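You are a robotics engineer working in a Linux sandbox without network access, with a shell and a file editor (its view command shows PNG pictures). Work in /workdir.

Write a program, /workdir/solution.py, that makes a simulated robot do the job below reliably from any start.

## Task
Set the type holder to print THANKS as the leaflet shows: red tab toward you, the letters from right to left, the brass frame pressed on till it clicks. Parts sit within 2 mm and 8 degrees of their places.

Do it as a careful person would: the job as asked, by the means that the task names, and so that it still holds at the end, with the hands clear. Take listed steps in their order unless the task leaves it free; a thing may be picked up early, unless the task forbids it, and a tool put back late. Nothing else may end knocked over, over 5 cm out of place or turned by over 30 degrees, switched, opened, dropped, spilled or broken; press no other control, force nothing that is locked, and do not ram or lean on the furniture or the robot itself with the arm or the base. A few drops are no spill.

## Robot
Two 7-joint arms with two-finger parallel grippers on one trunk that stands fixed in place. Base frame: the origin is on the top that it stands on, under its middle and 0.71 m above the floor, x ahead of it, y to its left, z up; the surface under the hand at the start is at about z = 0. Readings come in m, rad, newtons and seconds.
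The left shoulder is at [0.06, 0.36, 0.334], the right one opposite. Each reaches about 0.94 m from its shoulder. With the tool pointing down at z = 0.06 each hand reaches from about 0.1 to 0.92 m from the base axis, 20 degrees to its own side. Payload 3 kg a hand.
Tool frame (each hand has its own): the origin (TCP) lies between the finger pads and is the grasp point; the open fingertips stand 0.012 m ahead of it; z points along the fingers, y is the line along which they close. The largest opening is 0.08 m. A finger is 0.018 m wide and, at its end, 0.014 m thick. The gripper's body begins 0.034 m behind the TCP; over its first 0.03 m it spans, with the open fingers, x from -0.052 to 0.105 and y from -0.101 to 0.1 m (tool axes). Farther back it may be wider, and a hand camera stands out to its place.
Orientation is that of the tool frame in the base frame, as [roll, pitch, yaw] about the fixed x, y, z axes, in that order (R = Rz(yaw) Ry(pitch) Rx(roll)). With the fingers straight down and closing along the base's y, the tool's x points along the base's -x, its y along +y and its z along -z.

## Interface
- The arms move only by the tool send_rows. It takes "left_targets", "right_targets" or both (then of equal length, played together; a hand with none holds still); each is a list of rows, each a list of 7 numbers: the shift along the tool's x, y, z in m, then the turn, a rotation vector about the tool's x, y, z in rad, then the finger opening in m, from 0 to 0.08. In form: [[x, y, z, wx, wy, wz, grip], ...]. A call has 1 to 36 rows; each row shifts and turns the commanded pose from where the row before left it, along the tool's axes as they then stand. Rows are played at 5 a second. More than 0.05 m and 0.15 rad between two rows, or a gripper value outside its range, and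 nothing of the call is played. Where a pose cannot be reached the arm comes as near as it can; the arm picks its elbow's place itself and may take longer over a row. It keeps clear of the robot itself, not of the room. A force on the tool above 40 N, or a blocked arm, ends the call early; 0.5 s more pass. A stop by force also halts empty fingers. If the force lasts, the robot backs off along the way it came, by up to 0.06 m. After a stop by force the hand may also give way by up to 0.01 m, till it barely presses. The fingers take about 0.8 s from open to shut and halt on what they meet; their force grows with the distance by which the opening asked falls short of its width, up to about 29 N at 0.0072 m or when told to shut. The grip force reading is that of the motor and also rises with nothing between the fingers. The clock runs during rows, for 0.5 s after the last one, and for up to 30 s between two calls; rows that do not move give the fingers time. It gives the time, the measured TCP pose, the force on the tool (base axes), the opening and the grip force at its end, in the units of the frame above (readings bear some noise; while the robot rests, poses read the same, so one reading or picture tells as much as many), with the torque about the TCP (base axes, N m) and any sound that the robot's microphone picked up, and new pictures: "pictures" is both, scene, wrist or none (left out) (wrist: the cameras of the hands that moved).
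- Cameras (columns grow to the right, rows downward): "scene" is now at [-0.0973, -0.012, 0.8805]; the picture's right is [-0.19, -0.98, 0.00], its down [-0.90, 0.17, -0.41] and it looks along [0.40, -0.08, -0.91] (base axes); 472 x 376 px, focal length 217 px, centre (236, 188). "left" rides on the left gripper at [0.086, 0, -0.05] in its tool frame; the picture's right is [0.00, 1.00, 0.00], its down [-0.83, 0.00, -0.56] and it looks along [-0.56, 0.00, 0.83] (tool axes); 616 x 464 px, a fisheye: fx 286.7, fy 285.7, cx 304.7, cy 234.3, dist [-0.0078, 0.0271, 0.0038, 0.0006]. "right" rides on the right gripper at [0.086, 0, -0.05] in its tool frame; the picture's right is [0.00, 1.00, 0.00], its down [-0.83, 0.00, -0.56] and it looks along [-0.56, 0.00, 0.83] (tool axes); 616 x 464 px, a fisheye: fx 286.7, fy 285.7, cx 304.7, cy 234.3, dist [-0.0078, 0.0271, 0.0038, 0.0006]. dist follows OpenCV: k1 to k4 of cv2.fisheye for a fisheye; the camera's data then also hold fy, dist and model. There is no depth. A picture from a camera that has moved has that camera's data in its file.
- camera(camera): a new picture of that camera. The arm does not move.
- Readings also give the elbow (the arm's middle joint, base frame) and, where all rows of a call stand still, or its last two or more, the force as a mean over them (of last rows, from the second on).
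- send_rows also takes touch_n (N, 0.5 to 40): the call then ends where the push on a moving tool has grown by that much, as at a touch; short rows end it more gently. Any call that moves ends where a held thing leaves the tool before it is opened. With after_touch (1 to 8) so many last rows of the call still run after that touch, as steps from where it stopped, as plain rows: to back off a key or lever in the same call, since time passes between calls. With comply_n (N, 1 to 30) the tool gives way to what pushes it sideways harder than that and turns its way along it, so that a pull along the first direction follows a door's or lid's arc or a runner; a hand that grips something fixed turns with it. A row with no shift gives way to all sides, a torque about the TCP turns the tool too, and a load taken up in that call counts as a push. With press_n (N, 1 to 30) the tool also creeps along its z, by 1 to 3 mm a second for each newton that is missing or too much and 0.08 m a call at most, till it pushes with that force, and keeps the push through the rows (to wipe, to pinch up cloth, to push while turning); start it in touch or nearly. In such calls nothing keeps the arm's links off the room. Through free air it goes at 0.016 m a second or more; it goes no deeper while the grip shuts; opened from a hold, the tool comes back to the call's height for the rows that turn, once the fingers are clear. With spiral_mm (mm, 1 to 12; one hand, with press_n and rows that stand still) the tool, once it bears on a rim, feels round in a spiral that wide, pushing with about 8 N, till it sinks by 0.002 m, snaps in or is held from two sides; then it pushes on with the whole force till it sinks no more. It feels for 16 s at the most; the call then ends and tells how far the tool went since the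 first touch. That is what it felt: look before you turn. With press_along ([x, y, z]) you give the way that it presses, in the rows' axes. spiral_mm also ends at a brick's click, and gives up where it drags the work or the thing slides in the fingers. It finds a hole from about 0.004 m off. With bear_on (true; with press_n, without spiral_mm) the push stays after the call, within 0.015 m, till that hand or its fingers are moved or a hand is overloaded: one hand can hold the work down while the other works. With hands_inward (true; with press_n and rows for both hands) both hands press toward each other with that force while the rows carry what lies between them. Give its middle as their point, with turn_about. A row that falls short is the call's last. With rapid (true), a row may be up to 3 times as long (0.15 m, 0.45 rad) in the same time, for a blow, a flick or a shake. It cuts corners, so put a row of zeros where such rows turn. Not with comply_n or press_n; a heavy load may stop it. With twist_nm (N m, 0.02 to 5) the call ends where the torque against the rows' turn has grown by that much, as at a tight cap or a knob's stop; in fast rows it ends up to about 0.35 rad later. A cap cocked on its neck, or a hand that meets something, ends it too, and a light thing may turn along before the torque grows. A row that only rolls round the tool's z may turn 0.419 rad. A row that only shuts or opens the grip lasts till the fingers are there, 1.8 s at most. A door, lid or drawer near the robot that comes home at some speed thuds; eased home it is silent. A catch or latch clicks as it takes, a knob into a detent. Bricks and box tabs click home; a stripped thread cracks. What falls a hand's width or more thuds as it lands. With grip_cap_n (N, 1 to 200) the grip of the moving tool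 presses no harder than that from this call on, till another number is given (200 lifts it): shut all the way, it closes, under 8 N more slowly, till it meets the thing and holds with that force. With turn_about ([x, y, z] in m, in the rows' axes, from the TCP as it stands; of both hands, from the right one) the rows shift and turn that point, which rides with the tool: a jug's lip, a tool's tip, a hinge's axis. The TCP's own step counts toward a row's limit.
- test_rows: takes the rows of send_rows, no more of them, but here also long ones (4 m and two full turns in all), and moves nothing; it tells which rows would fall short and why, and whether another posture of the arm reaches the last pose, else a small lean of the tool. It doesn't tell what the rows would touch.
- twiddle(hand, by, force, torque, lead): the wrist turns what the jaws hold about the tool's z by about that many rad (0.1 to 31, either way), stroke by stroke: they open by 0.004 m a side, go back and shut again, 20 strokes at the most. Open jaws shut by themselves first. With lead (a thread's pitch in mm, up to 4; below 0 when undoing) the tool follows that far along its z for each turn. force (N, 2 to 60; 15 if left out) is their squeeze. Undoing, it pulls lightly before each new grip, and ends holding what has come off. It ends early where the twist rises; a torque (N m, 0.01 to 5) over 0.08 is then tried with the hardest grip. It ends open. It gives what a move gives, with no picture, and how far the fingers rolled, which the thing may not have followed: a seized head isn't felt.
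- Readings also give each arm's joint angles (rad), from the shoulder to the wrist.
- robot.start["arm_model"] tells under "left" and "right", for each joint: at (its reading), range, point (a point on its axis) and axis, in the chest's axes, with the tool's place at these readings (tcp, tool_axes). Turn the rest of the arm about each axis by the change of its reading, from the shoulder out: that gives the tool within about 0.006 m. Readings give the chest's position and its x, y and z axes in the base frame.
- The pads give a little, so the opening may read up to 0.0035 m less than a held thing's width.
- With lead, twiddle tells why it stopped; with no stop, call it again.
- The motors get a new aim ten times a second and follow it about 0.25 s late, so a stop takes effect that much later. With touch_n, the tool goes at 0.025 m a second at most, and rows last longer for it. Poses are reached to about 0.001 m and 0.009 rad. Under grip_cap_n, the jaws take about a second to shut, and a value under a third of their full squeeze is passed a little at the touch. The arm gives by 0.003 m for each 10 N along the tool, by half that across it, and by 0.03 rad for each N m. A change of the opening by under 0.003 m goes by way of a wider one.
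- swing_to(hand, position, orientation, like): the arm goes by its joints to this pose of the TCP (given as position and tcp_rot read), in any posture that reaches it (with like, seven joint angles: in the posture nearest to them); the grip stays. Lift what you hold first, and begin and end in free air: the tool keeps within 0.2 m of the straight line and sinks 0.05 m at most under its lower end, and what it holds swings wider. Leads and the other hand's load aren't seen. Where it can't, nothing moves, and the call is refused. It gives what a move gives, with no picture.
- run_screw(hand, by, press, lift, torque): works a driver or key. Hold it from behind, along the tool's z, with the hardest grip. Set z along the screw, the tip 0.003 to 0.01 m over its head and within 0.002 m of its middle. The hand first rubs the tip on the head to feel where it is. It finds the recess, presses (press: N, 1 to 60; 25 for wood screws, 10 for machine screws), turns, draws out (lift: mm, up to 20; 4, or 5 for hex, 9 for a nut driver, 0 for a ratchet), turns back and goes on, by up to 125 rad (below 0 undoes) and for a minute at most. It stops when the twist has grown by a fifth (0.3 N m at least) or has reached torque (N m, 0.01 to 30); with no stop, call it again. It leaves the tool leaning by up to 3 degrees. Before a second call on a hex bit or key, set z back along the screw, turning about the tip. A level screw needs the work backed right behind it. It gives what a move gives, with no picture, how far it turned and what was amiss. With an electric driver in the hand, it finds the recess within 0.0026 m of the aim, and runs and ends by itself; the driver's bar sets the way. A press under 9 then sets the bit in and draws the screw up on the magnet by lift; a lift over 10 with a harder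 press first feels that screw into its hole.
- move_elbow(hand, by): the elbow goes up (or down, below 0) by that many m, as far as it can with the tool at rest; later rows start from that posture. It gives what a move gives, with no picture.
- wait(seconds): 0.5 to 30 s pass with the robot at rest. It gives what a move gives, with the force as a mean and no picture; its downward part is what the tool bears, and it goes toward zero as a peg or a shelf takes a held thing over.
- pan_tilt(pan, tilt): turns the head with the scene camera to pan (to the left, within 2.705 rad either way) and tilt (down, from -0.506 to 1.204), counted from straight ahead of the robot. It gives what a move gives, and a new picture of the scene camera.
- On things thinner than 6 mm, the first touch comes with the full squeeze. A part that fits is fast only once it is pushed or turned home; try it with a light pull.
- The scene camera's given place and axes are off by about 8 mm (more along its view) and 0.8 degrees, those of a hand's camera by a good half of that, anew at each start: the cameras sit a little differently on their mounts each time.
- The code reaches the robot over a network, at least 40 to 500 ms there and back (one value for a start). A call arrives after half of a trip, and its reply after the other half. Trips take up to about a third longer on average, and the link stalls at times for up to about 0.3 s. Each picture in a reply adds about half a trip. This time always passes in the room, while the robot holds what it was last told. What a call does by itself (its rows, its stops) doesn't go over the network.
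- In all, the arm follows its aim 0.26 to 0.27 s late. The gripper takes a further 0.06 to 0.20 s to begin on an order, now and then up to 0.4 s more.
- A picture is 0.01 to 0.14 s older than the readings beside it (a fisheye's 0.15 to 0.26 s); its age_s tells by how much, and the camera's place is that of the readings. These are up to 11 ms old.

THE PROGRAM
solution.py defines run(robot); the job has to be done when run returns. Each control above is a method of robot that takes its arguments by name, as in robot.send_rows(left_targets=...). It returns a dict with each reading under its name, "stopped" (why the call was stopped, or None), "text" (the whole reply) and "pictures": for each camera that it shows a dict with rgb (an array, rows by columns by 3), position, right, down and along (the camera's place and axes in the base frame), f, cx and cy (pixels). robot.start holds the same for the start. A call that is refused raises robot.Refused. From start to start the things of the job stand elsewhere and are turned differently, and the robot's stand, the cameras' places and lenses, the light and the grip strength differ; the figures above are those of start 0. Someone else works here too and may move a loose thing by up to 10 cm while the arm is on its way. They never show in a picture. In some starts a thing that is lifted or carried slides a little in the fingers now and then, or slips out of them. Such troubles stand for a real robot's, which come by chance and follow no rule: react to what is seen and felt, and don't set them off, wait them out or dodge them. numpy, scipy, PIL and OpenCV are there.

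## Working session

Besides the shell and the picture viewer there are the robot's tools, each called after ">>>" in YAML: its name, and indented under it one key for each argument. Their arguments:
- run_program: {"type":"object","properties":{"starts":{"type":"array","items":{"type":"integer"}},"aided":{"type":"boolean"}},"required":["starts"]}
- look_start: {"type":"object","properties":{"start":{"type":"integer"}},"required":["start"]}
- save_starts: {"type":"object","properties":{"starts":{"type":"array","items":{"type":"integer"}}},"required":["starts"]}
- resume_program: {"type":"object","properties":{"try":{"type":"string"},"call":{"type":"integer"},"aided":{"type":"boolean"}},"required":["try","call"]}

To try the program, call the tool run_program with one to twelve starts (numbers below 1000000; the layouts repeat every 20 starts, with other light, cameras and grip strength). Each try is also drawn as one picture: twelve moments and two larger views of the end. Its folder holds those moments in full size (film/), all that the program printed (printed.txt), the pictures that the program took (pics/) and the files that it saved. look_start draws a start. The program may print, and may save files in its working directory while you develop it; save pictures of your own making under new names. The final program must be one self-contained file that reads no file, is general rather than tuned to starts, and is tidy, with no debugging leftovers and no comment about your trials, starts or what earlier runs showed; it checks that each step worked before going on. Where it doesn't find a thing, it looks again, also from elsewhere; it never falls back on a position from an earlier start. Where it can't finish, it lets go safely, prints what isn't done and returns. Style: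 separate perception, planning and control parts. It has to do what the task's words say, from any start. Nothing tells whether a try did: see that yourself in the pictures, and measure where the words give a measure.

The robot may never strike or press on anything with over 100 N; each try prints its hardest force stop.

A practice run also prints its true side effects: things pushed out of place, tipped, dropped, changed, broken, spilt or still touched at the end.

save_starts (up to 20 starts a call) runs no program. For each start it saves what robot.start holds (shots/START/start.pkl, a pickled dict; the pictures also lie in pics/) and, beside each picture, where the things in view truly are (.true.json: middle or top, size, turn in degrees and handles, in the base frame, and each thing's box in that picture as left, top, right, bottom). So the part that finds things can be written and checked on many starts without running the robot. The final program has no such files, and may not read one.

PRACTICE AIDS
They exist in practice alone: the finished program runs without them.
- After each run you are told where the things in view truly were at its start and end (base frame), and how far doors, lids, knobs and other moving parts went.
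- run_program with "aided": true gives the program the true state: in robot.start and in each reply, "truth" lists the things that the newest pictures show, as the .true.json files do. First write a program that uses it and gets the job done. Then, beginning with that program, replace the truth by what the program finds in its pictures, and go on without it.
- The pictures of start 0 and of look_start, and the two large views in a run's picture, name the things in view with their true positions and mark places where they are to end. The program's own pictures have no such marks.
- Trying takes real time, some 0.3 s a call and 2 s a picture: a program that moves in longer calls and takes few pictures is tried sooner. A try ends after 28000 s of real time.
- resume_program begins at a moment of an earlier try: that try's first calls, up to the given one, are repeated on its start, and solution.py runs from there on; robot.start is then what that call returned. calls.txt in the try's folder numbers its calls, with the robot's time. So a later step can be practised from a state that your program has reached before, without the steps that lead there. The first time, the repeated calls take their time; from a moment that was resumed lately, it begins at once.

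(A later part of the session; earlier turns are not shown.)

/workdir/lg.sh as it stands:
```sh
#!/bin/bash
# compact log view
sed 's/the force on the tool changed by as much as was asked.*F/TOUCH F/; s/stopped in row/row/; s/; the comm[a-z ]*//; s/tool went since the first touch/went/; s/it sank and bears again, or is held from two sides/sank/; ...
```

>>> run_program:
  starts: [80,81,82,83,84,85,86,87,88,89]
  aided: true

```text
start 80: the program ran to its end; ended at 987 s after 494 calls; force stops 0; side effects: none; picture: runs/040_start80/film.png
truly, at the start (base frame, m): type holder middle [0.23, -0.052, 0.023], turned -86.0 degrees; letter t block middle [0.467, 0.093, 0.014], turned 44.0 degrees; letter h block middle [0.222, -0.178, 0.026], turned -130.0 degrees; letter a block middle [0.457, -0.025, 0.014], turned -88.0 degrees; letter n block middle [0.468, -0.08, 0.014], turned -73.0 degrees; letter k block middle [0.298, 0.109, 0.01], turned 99.0 degrees; letter s block middle [0.46, -0.132, 0.014], turned 100.0 degrees; brass frame middle [0.159, -0.057, 0.02], turned -86.0 degrees; stamp leaflet middle [0.637, 0.089, 0.133], turned -90.0 degrees; flask lid middle [0.717, -0.188, 0.147], turned -90.0 degrees; phone stand middle [0.402, -0.273, 0.037], turned -114.0 degrees; letter l block middle [0.38, -0.072, 0.026], turned -86.0 degrees; vacuum flask middle [0.717, -0.188, 0.073], turned -90.0 degrees; olive gel pen cap middle [0.4, 0.114, 0.004], turned 81.0 degrees; letter e block middle [0.313, -0.017, 0.026], turned -86.0 degrees; frosted glass bowl middle [0.693, -0.37, 0.021], turned -90.0 degrees
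truly, at the end (base frame, m): type holder middle [0.231, -0.052, 0.023], turned -86.0 degrees; letter t block middle [0.24, -0.11, 0.036], turned -86.0 degrees; letter h block middle [0.238, -0.086, 0.036], turned -86.0 degrees; letter a block middle [0.237, -0.064, 0.036], turned -86.0 degrees; letter n block middle [0.236, -0.04, 0.036], turned -86.0 degrees; letter k block middle [0.234, -0.017, 0.036], turned -86.0 degrees; letter s block middle [0.232, 0.007, 0.036], turned 94.0 degrees; brass frame middle [0.236, -0.052, 0.03], turned -86.0 degrees; pen holder middle [0.427, 0.526, 0.051], turned -83.0 degrees; wooden pen tray middle [0.235, -0.6, 0.012], turned 0.0 degrees; thick black marker middle [0.282, 0.453, 0.008], turned -97.0 degrees; wiping cloth middle [0.475, -0.62, 0.001], its own corners [[0.376, -0.512, 0.001], [0.365, -0.705, 0.003], [0.561, -0.719, 0.004], [0.573, -0.525, 0.003]], 100% lying open; black brush pen middle [0.323, 0.434, 0.005], turned -98.0 degrees
Looking again: the left hand did not get there (stopped in row 13 (left hand): the held thing left the tool)
Looking again: the block is not held as it should be
Looking again: the block is not held as it should be
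Looking again: the block is not held as it should be
Looking again: the holder is not where it was
Done: the holder is set for THANKS and the frame is on.

start 81: the program ran to its end; ended at 1322 s after 553 calls; force stops 0; side effects: none; picture: runs/040_start81/film.png
truly, at the start (base frame, m): type holder middle [0.234, -0.063, 0.023], turned -93.0 degrees; letter t block middle [0.299, 0.109, 0.012], turned -175.0 degrees; letter h block middle [0.457, 0.058, 0.014], turned 175.0 degrees; letter a block middle [0.459, -0.175, 0.014], turned 29.0 degrees; letter n block middle [0.461, 0.097, 0.01], turned 74.0 degrees; letter k block middle [0.186, 0.098, 0.012], turned -160.0 degrees; letter s block middle [0.319, -0.004, 0.026], turned -91.0 degrees; brass frame middle [0.162, -0.06, 0.02], turned -93.0 degrees; flask lid middle [0.717, -0.188, 0.147], turned -90.0 degrees; stamp leaflet middle [0.618, 0.13, 0.133], turned -97.0 degrees; vacuum flask middle [0.717, -0.188, 0.073], turned -90.0 degrees; olive gel pen cap middle [0.397, 0.094, 0.004], turned -99.0 degrees; plain twin-tip pen cap middle [0.322, 0.212, 0.004], turned -142.0 degrees; sketching pencil guard middle [0.323, 0.259, 0.004], turned -90.0 degrees; long grey twin marker cap middle [0.313, 0.277, 0.012], turned -88.0 degrees; long black twin marker cap middle [0.312, 0.231, 0.004], turned -90.0 degrees
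truly, at the end (base frame, m): type holder middle [0.231, -0.061, 0.023], turned -93.0 degrees; letter t block middle [0.233, -0.119, 0.036], turned -92.0 degrees; letter h block middle [0.235, -0.096, 0.036], turned 88.0 degrees; letter a block middle [0.235, -0.073, 0.036], turned -93.0 degrees; letter n block middle [0.237, -0.049, 0.036], turned 86.0 degrees; letter k block middle [0.238, -0.026, 0.036], turned -93.0 degrees; letter s block middle [0.239, -0.003, 0.036], turned -93.0 degrees; brass frame middle [0.236, -0.061, 0.03], turned -93.0 degrees; pen holder middle [0.427, 0.526, 0.051], turned -83.0 degrees; wooden pen tray middle [0.235, -0.6, 0.012], turned 0.0 degrees; wiping cloth middle [0.475, -0.62, 0.001], its own corners [[0.376, -0.512, 0.001], [0.365, -0.705, 0.003], [0.561, -0.719, 0.004], [0.573, -0.525, 0.003]], 100% lying open; aqua click pen middle [0.35, 0.456, 0.005], turned -104.0 degrees; thick black marker middle [0.282, 0.453, 0.008], turned -97.0 degrees; black brush pen middle [0.323, 0.434, 0.005], turned -98.0 degrees
truly, parts that move: pen button slides from 0 (shut) to 5 (open) mm: -0 at the start, -0 to -0 on the way, -0 at the end
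Looking again: the block is not held as it should be
Looking again: the block is not held as it should be
Looking again: the block is not held as it should be
Done: the holder is set for THANKS and the frame is on.

start 82: the program ran to its end; ended at 980 s after 528 calls; force stops 0; side effects: none; picture: runs/040_start82/film.png
truly, at the start (base frame, m): type holder middle [0.245, 0.06, 0.023], turned -90.0 degrees; letter t block middle [0.457, -0.094, 0.014], turned 60.0 degrees; letter h block middle [0.474, 0.045, 0.014], turned 102.0 degrees; letter a block middle [0.469, 0.182, 0.014], turned 51.0 degrees; letter n block middle [0.311, -0.1, 0.012], turned -161.0 degrees; letter k block middle [0.216, -0.053, 0.026], turned 97.0 degrees; letter s block middle [0.325, 0.021, 0.026], turned 133.0 degrees; brass frame middle [0.173, 0.06, 0.02], turned -90.0 degrees; phone stand middle [0.402, -0.173, 0.037], turned -114.0 degrees; stamp leaflet middle [0.624, 0.191, 0.133], turned -94.0 degrees; flask lid middle [0.717, -0.088, 0.147], turned -90.0 degrees; olive gel pen cap middle [0.4, 0.214, 0.004], turned 81.0 degrees; vacuum flask middle [0.717, -0.088, 0.073], turned -90.0 degrees; remote control middle [0.679, -0.142, 0.007], turned -99.0 degrees; letter l block middle [0.393, 0.03, 0.026], turned -90.0 degrees; frosted glass bowl middle [0.693, -0.27, 0.021], turned -90.0 degrees
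truly, at the end (base frame, m): type holder middle [0.245, 0.061, 0.023], turned -90.0 degrees; letter t block middle [0.249, 0.002, 0.036], turned -90.0 degrees; letter h block middle [0.25, 0.026, 0.036], turned 89.0 degrees; letter a block middle [0.25, 0.049, 0.036], turned -90.0 degrees; letter n block middle [0.25, 0.073, 0.036], turned 90.0 degrees; letter k block middle [0.25, 0.096, 0.036], turned -90.0 degrees; letter s block middle [0.25, 0.119, 0.036], turned 90.0 degrees; brass frame middle [0.25, 0.061, 0.03], turned -90.0 degrees; pen holder middle [0.427, 0.626, 0.051], turned -83.0 degrees; aqua click pen middle [0.35, 0.556, 0.005], turned -104.0 degrees; grey rollerball pen middle [0.284, 0.615, 0.005], turned -92.0 degrees; thick black marker middle [0.282, 0.553, 0.008], turned -97.0 degrees; black brush pen middle [0.323, 0.534, 0.005], turned -98.0 degrees; black double marker middle [0.317, 0.522, 0.005], turned -99.0 degrees; peach gel pen middle [0.296, 0.515, 0.005], turned -99.0 degrees; grey twin-tip pen middle [0.287, 0.506, 0.004], turned -100.0 degrees
truly, parts that move: pen button slides from 0 (shut) to 5 (open) mm: -0 at the start, -0 to -0 on the way, -0 at the end
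Looking again: the block is not where it was
Looking again: the block is not held as it should be
Looking again: the block is not held as it should be
Looking again: the block is not held as it should be
Done: the holder is set for THANKS and the frame is on.

start 83: the program ran to its end; ended at 905 s after 484 calls; force stops 0; side effects: none; picture: runs/040_start83/film.png
truly, at the start (base frame, m): type holder middle [0.254, -0.125, 0.023], turned -94.0 degrees; letter t block middle [0.354, -0.192, 0.014], turned -112.0 degrees; letter h block middle [0.405, -0.197, 0.01], turned 65.0 degrees; letter a block middle [0.155, -0.09, 0.026], turned 24.0 degrees; letter n block middle [0.375, 0.131, 0.014], turned -64.0 degrees; letter k block middle [0.378, -0.145, 0.026], turned 177.0 degrees; letter s block middle [0.363, 0.086, 0.026], turned 90.0 degrees; brass frame middle [0.183, 0.026, 0.02], turned 1.0 degrees; stamp leaflet middle [0.571, 0.069, 0.133], turned -89.0 degrees; phone stand middle [0.402, -0.273, 0.037], turned -114.0 degrees; flask lid middle [0.717, -0.188, 0.147], turned -90.0 degrees; vacuum flask middle [0.717, -0.188, 0.073], turned -90.0 degrees; letter l block middle [0.393, -0.07, 0.026], turned -90.0 degrees; remote control middle [0.679, -0.242, 0.007], turned -99.0 degrees; frosted glass bowl middle [0.693, -0.37, 0.021], turned -90.0 degrees; olive gel pen cap middle [0.401, 0.112, 0.004], turned 87.0 degrees
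truly, at the end (base frame, m): type holder middle [0.253, -0.092, 0.023], turned -92.0 degrees; letter t block middle [0.256, -0.15, 0.036], turned -91.0 degrees; letter h block middle [0.257, -0.127, 0.036], turned 89.0 degrees; letter a block middle [0.258, -0.104, 0.036], turned -91.0 degrees; letter n block middle [0.259, -0.08, 0.036], turned -92.0 degrees; letter k block middle [0.259, -0.057, 0.036], turned -92.0 degrees; letter s block middle [0.259, -0.034, 0.036], turned 88.0 degrees; brass frame middle [0.258, -0.092, 0.03], turned 88.0 degrees; pen holder middle [0.427, 0.525, 0.051], turned -84.0 degrees; wooden pen tray middle [0.235, -0.6, 0.012], turned 0.0 degrees; grey rollerball pen middle [0.284, 0.515, 0.005], turned -92.0 degrees; wiping cloth middle [0.475, -0.62, 0.001], its own corners [[0.376, -0.512, 0.001], [0.365, -0.705, 0.003], [0.561, -0.719, 0.004], [0.573, -0.525, 0.003]], 100% lying open; aqua click pen middle [0.35, 0.456, 0.005], turned -104.0 degrees; thick black marker middle [0.282, 0.453, 0.008], turned -97.0 degrees; black brush pen middle [0.323, 0.434, 0.005], turned -98.0 degrees
Looking again: the block is not held as it should be
Looking again: the block is not held as it should be
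Looking again: the block is not held as it should be
Done: the holder is set for THANKS and the frame is on.

start 84: the program ran to its end; ended at 697 s after 368 calls; force stops 0; side effects: none; picture: runs/040_start84/film.png
truly, at the start (base frame, m): type holder middle [0.248, -0.045, 0.023], turned -91.0 degrees; letter t block middle [0.471, -0.096, 0.014], turned 110.0 degrees; letter h block middle [0.476, 0.039, 0.014], turned -168.0 degrees; letter a block middle [0.459, 0.002, 0.01], turned -87.0 degrees; letter n block middle [0.356, -0.156, 0.026], turned -41.0 degrees; letter k block middle [0.231, 0.084, 0.026], turned -11.0 degrees; letter s block middle [0.347, 0.145, 0.018], turned 128.0 degrees; brass frame middle [0.158, -0.042, 0.02], turned -105.0 degrees; flask lid middle [0.717, -0.188, 0.147], turned -90.0 degrees; stamp leaflet middle [0.617, 0.126, 0.133], turned -95.0 degrees; vacuum flask middle [0.717, -0.188, 0.073], turned -90.0 degrees; olive gel pen cap middle [0.4, 0.114, 0.004], turned 81.0 degrees; plain twin-tip pen cap middle [0.322, 0.212, 0.004], turned -142.0 degrees; sketching pencil guard middle [0.323, 0.259, 0.004], turned -90.0 degrees; long grey twin marker cap middle [0.313, 0.277, 0.012], turned -88.0 degrees; long black twin marker cap middle [0.312, 0.231, 0.004], turned -90.0 degrees
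truly, at the end (base frame, m): type holder middle [0.247, -0.043, 0.023], turned -90.0 degrees; letter t block middle [0.252, -0.101, 0.036], turned -90.0 degrees; letter h block middle [0.252, -0.078, 0.036], turned 90.0 degrees; letter a block middle [0.253, -0.055, 0.036], turned -90.0 degrees; letter n block middle [0.252, -0.031, 0.036], turned -90.0 degrees; letter k block middle [0.252, -0.007, 0.036], turned -90.0 degrees; letter s block middle [0.253, 0.016, 0.036], turned 91.0 degrees; brass frame middle [0.252, -0.043, 0.03], turned -90.0 degrees; pen holder middle [0.427, 0.526, 0.051], turned -83.0 degrees; wooden pen tray middle [0.235, -0.6, 0.012], turned 0.0 degrees; grey rollerball pen middle [0.284, 0.515, 0.005], turned -92.0 degrees; wiping cloth middle [0.475, -0.62, 0.001], its own corners [[0.376, -0.512, 0.001], [0.365, -0.705, 0.003], [0.561, -0.719, 0.004], [0.573, -0.525, 0.003]], 100% lying open; aqua click pen middle [0.35, 0.456, 0.005], turned -104.0 degrees; thick black marker middle [0.282, 0.453, 0.008], turned -97.0 degrees; black brush pen middle [0.323, 0.434, 0.005], turned -98.0 degrees
truly, parts that move: pen button slides from 0 (shut) to 5 (open) mm: -0 at the start, -0 to -0 on the way, -0 at the end
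Looking again: the block is not held as it should be
Looking again: the block is not held as it should be
Done: the holder is set for THANKS and the frame is on.

start 85: the program ran to its end; ended at 1084 s after 511 calls; force stops 0; side effects: none; picture: runs/040_start85/film.png
truly, at the start (base frame, m): type holder middle [0.306, 0.18, 0.023], turned -97.0 degrees; letter t block middle [0.287, 0.048, 0.026], turned -34.0 degrees; letter h block middle [0.426, -0.014, 0.026], turned -61.0 degrees; letter a block middle [0.505, 0.018, 0.01], turned 89.0 degrees; letter n block middle [0.501, 0.145, 0.014], turned 64.0 degrees; letter k block middle [0.515, -0.028, 0.012], turned -106.0 degrees; letter s block middle [0.398, 0.264, 0.014], turned 14.0 degrees; brass frame middle [0.223, 0.11, 0.02], turned -90.0 degrees; letter l block middle [0.443, 0.08, 0.026], turned -90.0 degrees; flask lid middle [0.767, -0.038, 0.147], turned -90.0 degrees; phone stand middle [0.452, -0.123, 0.037], turned -114.0 degrees; long grey twin marker cap middle [0.363, 0.427, 0.012], turned -88.0 degrees; long red twin marker cap middle [0.362, 0.434, 0.005], turned -88.0 degrees; letter e block middle [0.38, 0.14, 0.026], turned -90.0 degrees; sketching pencil guard middle [0.373, 0.409, 0.004], turned -90.0 degrees; blue gel pen cap middle [0.35, 0.415, 0.009], turned -89.0 degrees
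truly, at the end (base frame, m): type holder middle [0.309, 0.157, 0.023], turned -89.0 degrees; letter t block middle [0.314, 0.099, 0.036], turned -89.0 degrees; letter h block middle [0.314, 0.122, 0.036], turned -90.0 degrees; letter a block middle [0.314, 0.145, 0.036], turned -89.0 degrees; letter n block middle [0.313, 0.169, 0.036], turned -89.0 degrees; letter k block middle [0.313, 0.193, 0.036], turned -89.0 degrees; letter s block middle [0.313, 0.216, 0.036], turned 91.0 degrees; brass frame middle [0.314, 0.157, 0.03], turned -89.0 degrees; pen holder middle [0.477, 0.675, 0.051], turned -84.0 degrees; thick black marker middle [0.332, 0.603, 0.008], turned -97.0 degrees; black double marker middle [0.367, 0.572, 0.005], turned -99.0 degrees; black brush pen middle [0.373, 0.584, 0.005], turned -98.0 degrees; long double marker cap middle [0.302, 0.583, 0.006], turned 81.0 degrees; peach gel pen middle [0.346, 0.565, 0.005], turned -99.0 degrees; grey twin-tip pen middle [0.337, 0.556, 0.004], turned -100.0 degrees; aqua click pen middle [0.4, 0.606, 0.005], turned -104.0 degrees
Looking again: the block is not held as it should be
Looking again: the block is not held as it should be
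Looking again: the block is not held as it should be
Looking again: the block is not where it was
Done: the holder is set for THANKS and the frame is on.

start 86: the program ran to its end; ended at 720 s after 393 calls; force stops 0; side effects: none; picture: runs/040_start86/film.png
truly, at the start (base frame, m): type holder middle [0.245, 0.01, 0.023], turned -90.0 degrees; letter t block middle [0.472, 0.069, 0.014], turned 112.0 degrees; letter h block middle [0.184, -0.109, 0.026], turned -68.0 degrees; letter a block middle [0.325, 0.154, 0.014], turned -98.0 degrees; letter n block middle [0.357, 0.079, 0.026], turned -179.0 degrees; letter k block middle [0.311, -0.019, 0.026], turned 32.0 degrees; letter s block middle [0.324, -0.149, 0.012], turned 165.0 degrees; brass frame middle [0.173, 0.01, 0.02], turned -90.0 degrees; phone stand middle [0.402, -0.223, 0.037], turned -114.0 degrees; stamp leaflet middle [0.609, 0.136, 0.133], turned -88.0 degrees; flask lid middle [0.717, -0.138, 0.147], turned -90.0 degrees; frosted glass bowl middle [0.693, -0.32, 0.021], turned -90.0 degrees; remote control middle [0.679, -0.192, 0.007], turned -99.0 degrees; vacuum flask middle [0.717, -0.138, 0.073], turned -90.0 degrees; letter l block middle [0.393, -0.02, 0.026], turned -90.0 degrees; scribble pad middle [0.225, -0.285, 0.005], turned -94.0 degrees
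truly, at the end (base frame, m): type holder middle [0.244, 0.007, 0.023], turned -90.0 degrees; letter t block middle [0.249, -0.051, 0.036], turned -90.0 degrees; letter h block middle [0.248, -0.028, 0.036], turned -90.0 degrees; letter a block middle [0.249, -0.005, 0.036], turned -90.0 degrees; letter n block middle [0.248, 0.019, 0.036], turned 90.0 degrees; letter k block middle [0.248, 0.042, 0.036], turned -91.0 degrees; letter s block middle [0.249, 0.065, 0.036], turned 89.0 degrees; brass frame middle [0.249, 0.007, 0.03], turned -90.0 degrees; pen holder middle [0.427, 0.575, 0.051], turned -84.0 degrees; grey rollerball pen middle [0.284, 0.565, 0.005], turned -92.0 degrees; aqua click pen middle [0.35, 0.506, 0.005], turned -104.0 degrees; thick black marker middle [0.282, 0.503, 0.008], turned -97.0 degrees; wooden pen tray middle [0.235, -0.55, 0.012], turned 0.0 degrees; black brush pen middle [0.323, 0.484, 0.005], turned -98.0 degrees; black double marker middle [0.317, 0.472, 0.005], turned -99.0 degrees; peach gel pen middle [0.296, 0.465, 0.005], turned -99.0 degrees
truly, parts that move: pen button slides from 0 (shut) to 5 (open) mm: -0 at the start, -0 to -0 on the way, -0 at the end
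Looking again: the block is not held as it should be
Looking again: the block is not held as it should be
Looking again: the block is not held as it should be
Done: the holder is set for THANKS and the frame is on.

start 87: the program ran to its end; ended at 1342 s after 552 calls; force stops 0; side effects: none; picture: runs/040_start87/film.png
truly, at the start (base frame, m): type holder middle [0.245, 0.06, 0.023], turned -90.0 degrees; letter t block middle [0.294, 0.186, 0.026], turned 71.0 degrees; letter h block middle [0.444, -0.088, 0.014], turned 158.0 degrees; letter a block middle [0.222, -0.1, 0.012], turned 163.0 degrees; letter n block middle [0.407, 0.09, 0.026], turned 21.0 degrees; letter k block middle [0.455, 0.047, 0.01], turned -86.0 degrees; letter s block middle [0.472, -0.013, 0.014], turned -9.0 degrees; brass frame middle [0.173, 0.06, 0.02], turned -90.0 degrees; flask lid middle [0.717, -0.088, 0.147], turned -90.0 degrees; vacuum flask middle [0.717, -0.088, 0.073], turned -90.0 degrees; remote control middle [0.679, -0.142, 0.007], turned -99.0 degrees; frosted glass bowl middle [0.693, -0.27, 0.021], turned -90.0 degrees; stamp leaflet middle [0.637, 0.229, 0.133], turned -88.0 degrees; phone stand middle [0.402, -0.173, 0.037], turned -114.0 degrees; olive gel pen cap middle [0.4, 0.214, 0.004], turned 81.0 degrees; letter l block middle [0.393, 0.03, 0.026], turned -90.0 degrees
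truly, at the end (base frame, m): type holder middle [0.246, 0.058, 0.023], turned -89.0 degrees; letter t block middle [0.252, 0.0, 0.036], turned -89.0 degrees; letter h block middle [0.251, 0.023, 0.036], turned -89.0 degrees; letter a block middle [0.251, 0.047, 0.036], turned -89.0 degrees; letter n block middle [0.25, 0.07, 0.036], turned -89.0 degrees; letter k block middle [0.25, 0.094, 0.036], turned -89.0 degrees; letter s block middle [0.25, 0.117, 0.036], turned 91.0 degrees; brass frame middle [0.251, 0.058, 0.03], turned -89.0 degrees; pen holder middle [0.427, 0.626, 0.051], turned -83.0 degrees; aqua click pen middle [0.35, 0.556, 0.005], turned -104.0 degrees; thick black marker middle [0.282, 0.553, 0.008], turned -97.0 degrees; grey rollerball pen middle [0.284, 0.615, 0.005], turned -92.0 degrees; black brush pen middle [0.323, 0.534, 0.005], turned -98.0 degrees; black double marker middle [0.317, 0.522, 0.005], turned -99.0 degrees; peach gel pen middle [0.296, 0.515, 0.005], turned -99.0 degrees; grey twin-tip pen middle [0.287, 0.506, 0.004], turned -100.0 degrees
truly, parts that move: pen button slides from 0 (shut) to 5 (open) mm: -0 at the start, -0 to -0 on the way, -0 at the end
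Looking again: the block is not held as it should be
Looking again: the block is not held as it should be
Looking again: the block is not held as it should be
Looking again: the block is not held as it should be
Done: the holder is set for THANKS and the frame is on.

start 88: the program ran to its end; ended at 1147 s after 539 calls; force stops 0; side effects: none; picture: runs/040_start88/film.png
truly, at the start (base frame, m): type holder middle [0.291, 0.006, 0.023], turned -91.0 degrees; letter t block middle [0.362, 0.155, 0.01], turned -168.0 degrees; letter h block middle [0.522, 0.091, 0.014], turned 96.0 degrees; letter a block middle [0.509, 0.022, 0.014], turned 56.0 degrees; letter n block middle [0.329, -0.112, 0.026], turned 73.0 degrees; letter k block middle [0.516, -0.048, 0.014], turned 129.0 degrees; letter s block middle [0.465, 0.083, 0.026], turned 18.0 degrees; brass frame middle [0.219, 0.007, 0.02], turned -91.0 degrees; stamp leaflet middle [0.665, 0.181, 0.133], turned -93.0 degrees; flask lid middle [0.767, -0.138, 0.147], turned -90.0 degrees; phone stand middle [0.452, -0.223, 0.037], turned -114.0 degrees; olive gel pen cap middle [0.45, 0.164, 0.004], turned 81.0 degrees; long grey twin marker cap middle [0.363, 0.327, 0.012], turned -88.0 degrees; sketching pencil guard middle [0.373, 0.309, 0.004], turned -90.0 degrees; plain twin-tip pen cap middle [0.372, 0.262, 0.004], turned -142.0 degrees; vacuum flask middle [0.767, -0.138, 0.073], turned -90.0 degrees
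truly, at the end (base frame, m): type holder middle [0.292, 0.005, 0.023], turned -91.0 degrees; letter t block middle [0.296, -0.054, 0.036], turned -91.0 degrees; letter h block middle [0.296, -0.03, 0.036], turned 89.0 degrees; letter a block middle [0.297, -0.007, 0.036], turned -91.0 degrees; letter n block middle [0.297, 0.016, 0.036], turned 89.0 degrees; letter k block middle [0.297, 0.04, 0.036], turned -91.0 degrees; letter s block middle [0.298, 0.063, 0.036], turned -91.0 degrees; brass frame middle [0.297, 0.005, 0.03], turned -91.0 degrees; pen holder middle [0.477, 0.575, 0.051], turned -84.0 degrees; grey rollerball pen middle [0.334, 0.565, 0.005], turned -92.0 degrees; wooden pen tray middle [0.285, -0.55, 0.012], turned 0.0 degrees; olive gel pen middle [0.333, 0.529, 0.004], turned -94.0 degrees; thick black marker middle [0.332, 0.503, 0.008], turned -97.0 degrees; aqua click pen middle [0.4, 0.506, 0.005], turned -104.0 degrees; black brush pen middle [0.373, 0.484, 0.005], turned -98.0 degrees; long double marker cap middle [0.302, 0.483, 0.006], turned 81.0 degrees
truly, parts that move: pen button slides from 0 (shut) to 5 (open) mm: -0 at the start, -0 to -0 on the way, -0 at the end; right table drawer slides from 0 (shut) to 280 (open) mm: 0 at the start, 0 to 0 on the way, 0 at the end
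Looking again: the block is not held as it should be
Looking again: the block is not held as it should be
Looking again: the block is not held as it should be
Looking again: the block is not where it was
Looking again: the left hand did not get there (stopped in row 8 (left hand): the held thing left the tool)
Done: the holder is set for THANKS and the frame is on.

start 89: the program ran to its end; ended at 975 s after 513 calls; force stops 0; side effects: none; picture: runs/040_start89/film.png
truly, at the start (base frame, m): type holder middle [0.307, -0.003, 0.023], turned -87.0 degrees; letter t block middle [0.503, 0.035, 0.014], turned -178.0 degrees; letter h block middle [0.325, -0.123, 0.026], turned 146.0 degrees; letter a block middle [0.296, 0.161, 0.012], turned -15.0 degrees; letter n block middle [0.474, 0.109, 0.026], turned -96.0 degrees; letter k block middle [0.395, 0.178, 0.016], turned 126.0 degrees; letter s block middle [0.431, -0.081, 0.026], turned 67.0 degrees; brass frame middle [0.22, 0.092, 0.02], turned 99.0 degrees; stamp leaflet middle [0.653, 0.221, 0.133], turned -96.0 degrees; phone stand middle [0.452, -0.223, 0.037], turned -114.0 degrees; olive gel pen cap middle [0.45, 0.164, 0.004], turned 81.0 degrees; letter l block middle [0.456, -0.024, 0.026], turned -87.0 degrees; letter e block middle [0.39, 0.032, 0.026], turned -87.0 degrees; frosted gel pen cap middle [0.368, 0.187, 0.004], turned -101.0 degrees; scribble pad middle [0.275, -0.285, 0.005], turned -94.0 degrees; flask lid middle [0.767, -0.138, 0.147], turned -90.0 degrees
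truly, at the end (base frame, m): type holder middle [0.306, -0.006, 0.023], turned -86.0 degrees; letter t block middle [0.315, -0.063, 0.036], turned -86.0 degrees; letter h block middle [0.313, -0.04, 0.036], turned 93.0 degrees; letter a block middle [0.312, -0.017, 0.036], turned -86.0 degrees; letter n block middle [0.31, 0.006, 0.036], turned -87.0 degrees; letter k block middle [0.309, 0.03, 0.036], turned -86.0 degrees; letter s block middle [0.308, 0.053, 0.036], turned 93.0 degrees; brass frame middle [0.311, -0.005, 0.03], turned 93.0 degrees; pen holder middle [0.477, 0.576, 0.051], turned -83.0 degrees; grey rollerball pen middle [0.334, 0.565, 0.005], turned -92.0 degrees; wooden pen tray middle [0.285, -0.55, 0.012], turned 0.0 degrees; olive gel pen middle [0.333, 0.529, 0.004], turned -94.0 degrees; thick black marker middle [0.332, 0.503, 0.008], turned -97.0 degrees; aqua click pen middle [0.4, 0.506, 0.005], turned -104.0 degrees; long double marker cap middle [0.302, 0.483, 0.006], turned 81.0 degrees; black brush pen middle [0.373, 0.484, 0.005], turned -98.0 degrees
truly, parts that move: pen button slides from 0 (shut) to 5 (open) mm: -0 at the start, -0 to -0 on the way, -0 at the end
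Looking again: the block is not held as it should be
Looking again: the block is not held as it should be
Looking again: the block is not held as it should be
Looking again: the block is not where it was
Done: the holder is set for THANKS and the frame is on.
```

```bash
cd /workdir; for r in runs/040_start*; do ./lg.sh $(basename $r) 200 | grep -E "pressed" ; done | sed 's/.*pressed //' | grep -v "^14" | tr '\n' ';' | sed 's/False//g; s/{}//g'; echo; ./lg.sh 040_start80 200 | grep -B14 -A8 "holder is not where"; for r in runs/040_start*; do ./lg.sh $(basename $r) 200 | grep -E "again holder" | awk '{print $6}' | sort -n | head -2 | tr '\n' ' '; done
```

```text
5  [0.4,-1.0,11.5] ;10 {'spiral_mm': 3} [-0.6,-2.3,-0.9] ;5  [-0.2,-0.1,7.7] ;10 {'spiral_mm': 3} [1.6,-1.0,-0.4] ;5  [0.7,-0.2,13.1] ;10 {'spiral_mm': 3} [0.5,0,1.9] ;5  [0.3,-0.4,10.6] ;10 {'spiral_mm': 3} [0.3,1.0,0.6] ;5  [0.5,0.4,8.8] ;10 {'spiral_mm': 3} [-0.4,0,-2.4] ;5  [0,0.5,9.3] ;10 {'spiral_mm': 3} [-0.1,1.2,-1.8] ;5  [-0.3,-0.7,8.0] ;10 {'spiral_mm': 3} [-2.2,0.8,-0.1] ;5  [0.1,-0.3,7.2] ;10 {'spiral_mm': 3} [-1.0,0.4,0.4] ;5  [-0.3,-0.5,11.4] ;10 {'spiral_mm': 3} [0.1,1.1,0.4] ;5  [-0.1,0.4,6.7] ;10 {'spiral_mm': 3} [0.7,0.4,0.3] ;5  [0.2,-0.2,8.2] ;10 {'spiral_mm': 3} [-0.6,-0.9,0.2] ;5  [-0.2,1.1,7.8] ;10 {'spiral_mm': 3} [-0.9,1.6,0.2] ;5  [0.3,-0.7,8.4] ;10 {'spiral_mm': 3} [-0.5,1.0,0.3] ;5  [0.7,0.9,11.7] ;10 {'spiral_mm': 3} [0.4,0.2,0.3] ;5  [-0.6,0.1,8.3] ;10 {'spiral_mm': 3} [0,0.9,0] ;5  [-0.3,0,8.8] ;10 {'spiral_mm': 3} [0.6,0.9,0.4] ;5  [0.2,0.3,8.4] ;10 {'spiral_mm': 3} [0.3,1.2,0.1] ;5  [-0.2,-0.2,8.3] ;10 {'spiral_mm': 3} [-0.2,1.0,0.3] ;5  [0.3,-0.7,6.9] ;10 {'spiral_mm': 3} [-2.5,0.2,-0.3] ;5  [0.4,0,6.4] ;10 {'spiral_mm': 3} [-2.1,-0.1,0.2] ;5  [-0.6,-0.3,7.3] ;10 {'spiral_mm':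 3} [-1.7,0.8,0.1] ;5  [-0.1,-0.2,8.4] ;10 {'spiral_mm': 3} [0.8,-0.5,0.3] ;5  [-0.5,-0.6,11.6] ;10 {'spiral_mm': 3} [-0.1,-0.4,0.4] ;5  [0.2,-0.2,8.5] ;10 {'spiral_mm': 3} [1.2,-1.4,0] ;5  [0.3,-0.2,8.7] ;10 {'spiral_mm': 3} [-0.7,0.2,0.2] ;5  [0.2,-0.5,7.5] ;10 {'spiral_mm': 3} [-1.3,0.2,0.3] ;5  [-0.1,-0.5,7.6] ;10 {'spiral_mm': 3} [-0.7,0.4,0.2] ;5  [-0.5,-0.3,7.3] ;10 {'spiral_mm': 3} [-0.9,2.2,0.6] ;5  [0.2,-0.4,7.6] ;10 {'spiral_mm': 3} [-0.3,0.3,0.2] ;5  [0.5,0,8.9] ;10 {'spiral_mm': 3} [0.9,0.1,0.4] ;5  [-0.2,0.2,6.8] ;10 {'spiral_mm': 3} [1.7,-0.8,0.6] ;5  [0.1,0.9,7.3] ;10 {'spiral_mm': 3} [0.7,-1.7,0.2] ;5  [0.5,0.1,11.3] ;10 {'spiral_mm': 3} [0.2,0.5,0.2] ;5  [0.2,0,6.9] ;10 {'spiral_mm': 3} [1.9,-3.4,0] ;5  [-0.8,0.5,7.0] ;10 {'spiral_mm': 3} [-0.3,0.3,-0.1] ;5  [0,0.6,6.9] ;10 {'spiral_mm': 3} [0.3,-1.6,0.5] ;5  [0.2,-0.3,9.5] ;10 {'spiral_mm': 3} [-1.0,-0.9,0.3] ;5  [-0.1,-0.1,8.4] ;10 {'spiral_mm': 3} [-1.7,-0.2,0.6] ;5  [-0.2,0.5,9.7] ;10 {'spiral_mm': 3} [0.9,-0.3,0.6] ;5  [-0.2,0.1,9.4] ;10 {'spiral_mm': 3} [-0.5,0.8,0.1] ;5  [0.3,0.4,7.5] ;10 {'spiral_mm': 3} [-0.9,0.2,0.5] ;5  [0.1,0.3,9.4] ;10 {'spiral_mm': 3} [-1.5,-0.6,0.2] ;5  [0.3,0.3,9.1] ;10 {'spiral_mm': 3} [1.8,-0.2,0.7] ;5  [0.5,0.2,8.5] ;10 {'spiral_mm': 3} [0.1,1.7,0] ;5  [-0.3,-0.2,7.8] ;10 {'spiral_mm': 3} [0.4,1.4,-0.1] ;5  [-0.2,0.4,7.6] ;10 {'spiral_mm': 3} [-0.7,-1.2,0.5] ;5  [-0.1,0.1,9.2] ;10 {'spiral_mm': 3} [-1.5,0.6,0.5] ;5  [0.5,0.4,9.0] ;10 {'spiral_mm': 3} [0.7,0.3,-0.2] ;5  [0.3,-0.1,11.2] ;10 {'spiral_mm': 3} [-1.6,0.4,0] ;5  [-0.3,-0.1,9.4] ;10 {'spiral_mm': 3} [1.6,0.1,0.5] ;5  [0.1,-0.4,7.7] ;10 {'spiral_mm': 3} [0.3,1.0,0.5] ;5  [0.1,-0.2,8.0] ;10 {'spiral_mm': 3} [-0.3,-0.7,0.5] ;5  [-0.5,0.1,7.2] ;10 {'spiral_mm': 3} [-0.1,1.2,0.1] ;5  [0,0.8,7.9] ;10 {'spiral_mm':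 3} [-0.2,0.8,0.1] ;5  [0.4,0.1,11.4] ;10 {'spiral_mm': 3} [1.4,-0.4,0.3] ;5  [0.3,0.2,10.0] ;10 {'spiral_mm': 3} [-1.2,0.2,0.2] ;5  [0.9,0.6,11.5] ;10 {'spiral_mm': 3} [0.4,-0.1,0.3] ;5  [0.6,0.1,7.4] ;10 {'spiral_mm': 3} [-1.0,-1.8,0.3] ;5  [0.1,0.4,8.5] ;10 {'spiral_mm': 3} [0.3,1.4,0.5] ;5  [0.1,-0.2,6.6] ;10 {'spiral_mm': 3} [0.6,1.1,0.6] ;25  [0.6,-0.3,-0.4] True;
[189 431s]   v4 again block 0.92 [-0.2,-0.2,0] [0,0,-0.7] truth letter t [0,0.2,2.1] tilt 0
[196 439s] DROPPED T at [237.5,-112.3,96.9]
[199 442s] TROUBLE the block is not held as it should be
[229 496s] SCENE filled set() holder [235.2,-52.4,34.2] -86.1 frame [157.7,-57.4,26.5] t0 None@298,111,13t93 None@248,-101,46t90 E@313,-17,24t0 N@468,-80,12t0 A@457,-25,12t0 L@380,-72,24t0 H@222,-178,
[232 525s]   v5 again block 0.51 [0,-0.1,-1.1] [0.3,0.2,0.1] truth letter k [-0.2,0.9,2.5] tilt 90
[237 539s]   v6 again block 0.70 [0,0.3,1.6] [0.3,0.6,0.7] truth letter t [-0.4,1.7,1.7] tilt 90
[237 539s]   READ None -> T
[243 552s] PLAN block T tilt90 right c1.4 w20/32 y95p45>y180p-41 lean4 rest0 at [338.1,45.4] later 0.7
[244 553s]   v7 again block 0.87 [0,0.3,-1.2] [0.2,-0.4,0] truth letter t [0,0.4,1.7] tilt 90
[253 567s]   >> row 8 (right hand): TOUCH F [[0.7,-0.3,0.4]]
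[256 570s]   v8 again block 0.75 [1.6,1.0,0] [0,0,1.7] truth letter t [0.7,-0.7,0] tilt 0
[263 585s] PLAN block T tilt0 left c0.7 w20/32 y-88p0>y-176p0 SEAT
[264 587s]   v9 again block 0.82 [-0.2,-2.0,0] [0,0,-1.0] truth letter t [0.6,-2.7,0] tilt 0
[271 597s]   v10 held 0.81 [-2.8,0.2,1.1] [0,1.6,0] gap 19.3 truth letter t [-4.3,-1.2,-1.3] tilt 2
[271 597s] TROUBLE the holder is not where it was
[271 597s]   v11 again holder FAILED truth type hol [5.2,-0.4,0.2] tilt 0
[275 604s]   >> row 9 (left hand): TOUCH F [[-0.9,-0.2,0.8]]
[305 658s] SCENE filled set() holder [235.2,-52.7,35.8] -86.2 frame [158.1,-57.5,26.5] t0 None@298,111,13t92 N@468,-80,12t0 S@460,-132,12t0 A@457,-25,12t0 E@313,-17,24t0 T@338,45,24t0 L@380,-72,24t0 H
[309 690s] PLAN block T tilt0 left c0.7 w20/32 y0p-0>y-86p0 SEAT
[310 691s]   v12 again block 0.64 [2.6,-0.1,0] [0,0,-0.5] truth letter t [2.5,-0.1,0.1] tilt 0
[318 702s]   v13 held 0.77 [-0.6,0.2,-1.5] [0,2.2,0] gap 19.4 truth letter t [1.0,-1.9,1.1] tilt 1
[318 702s]   v14 again holder 0.62 [-0.8,0.4,0.1] [0,0,0.2] truth type hol [5.6,0.1,1.8] tilt 0
[324 708s]   pressed 5 {} [0.4,-1.0,11.5] False
FAILED 0.59 0.79 0.83 0.79 0.80 0.60 0.72 0.80 0.81 0.78 0.79 0.79 0.81 0.77 0.78 0.72 0.72 0.76 0.77 
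```

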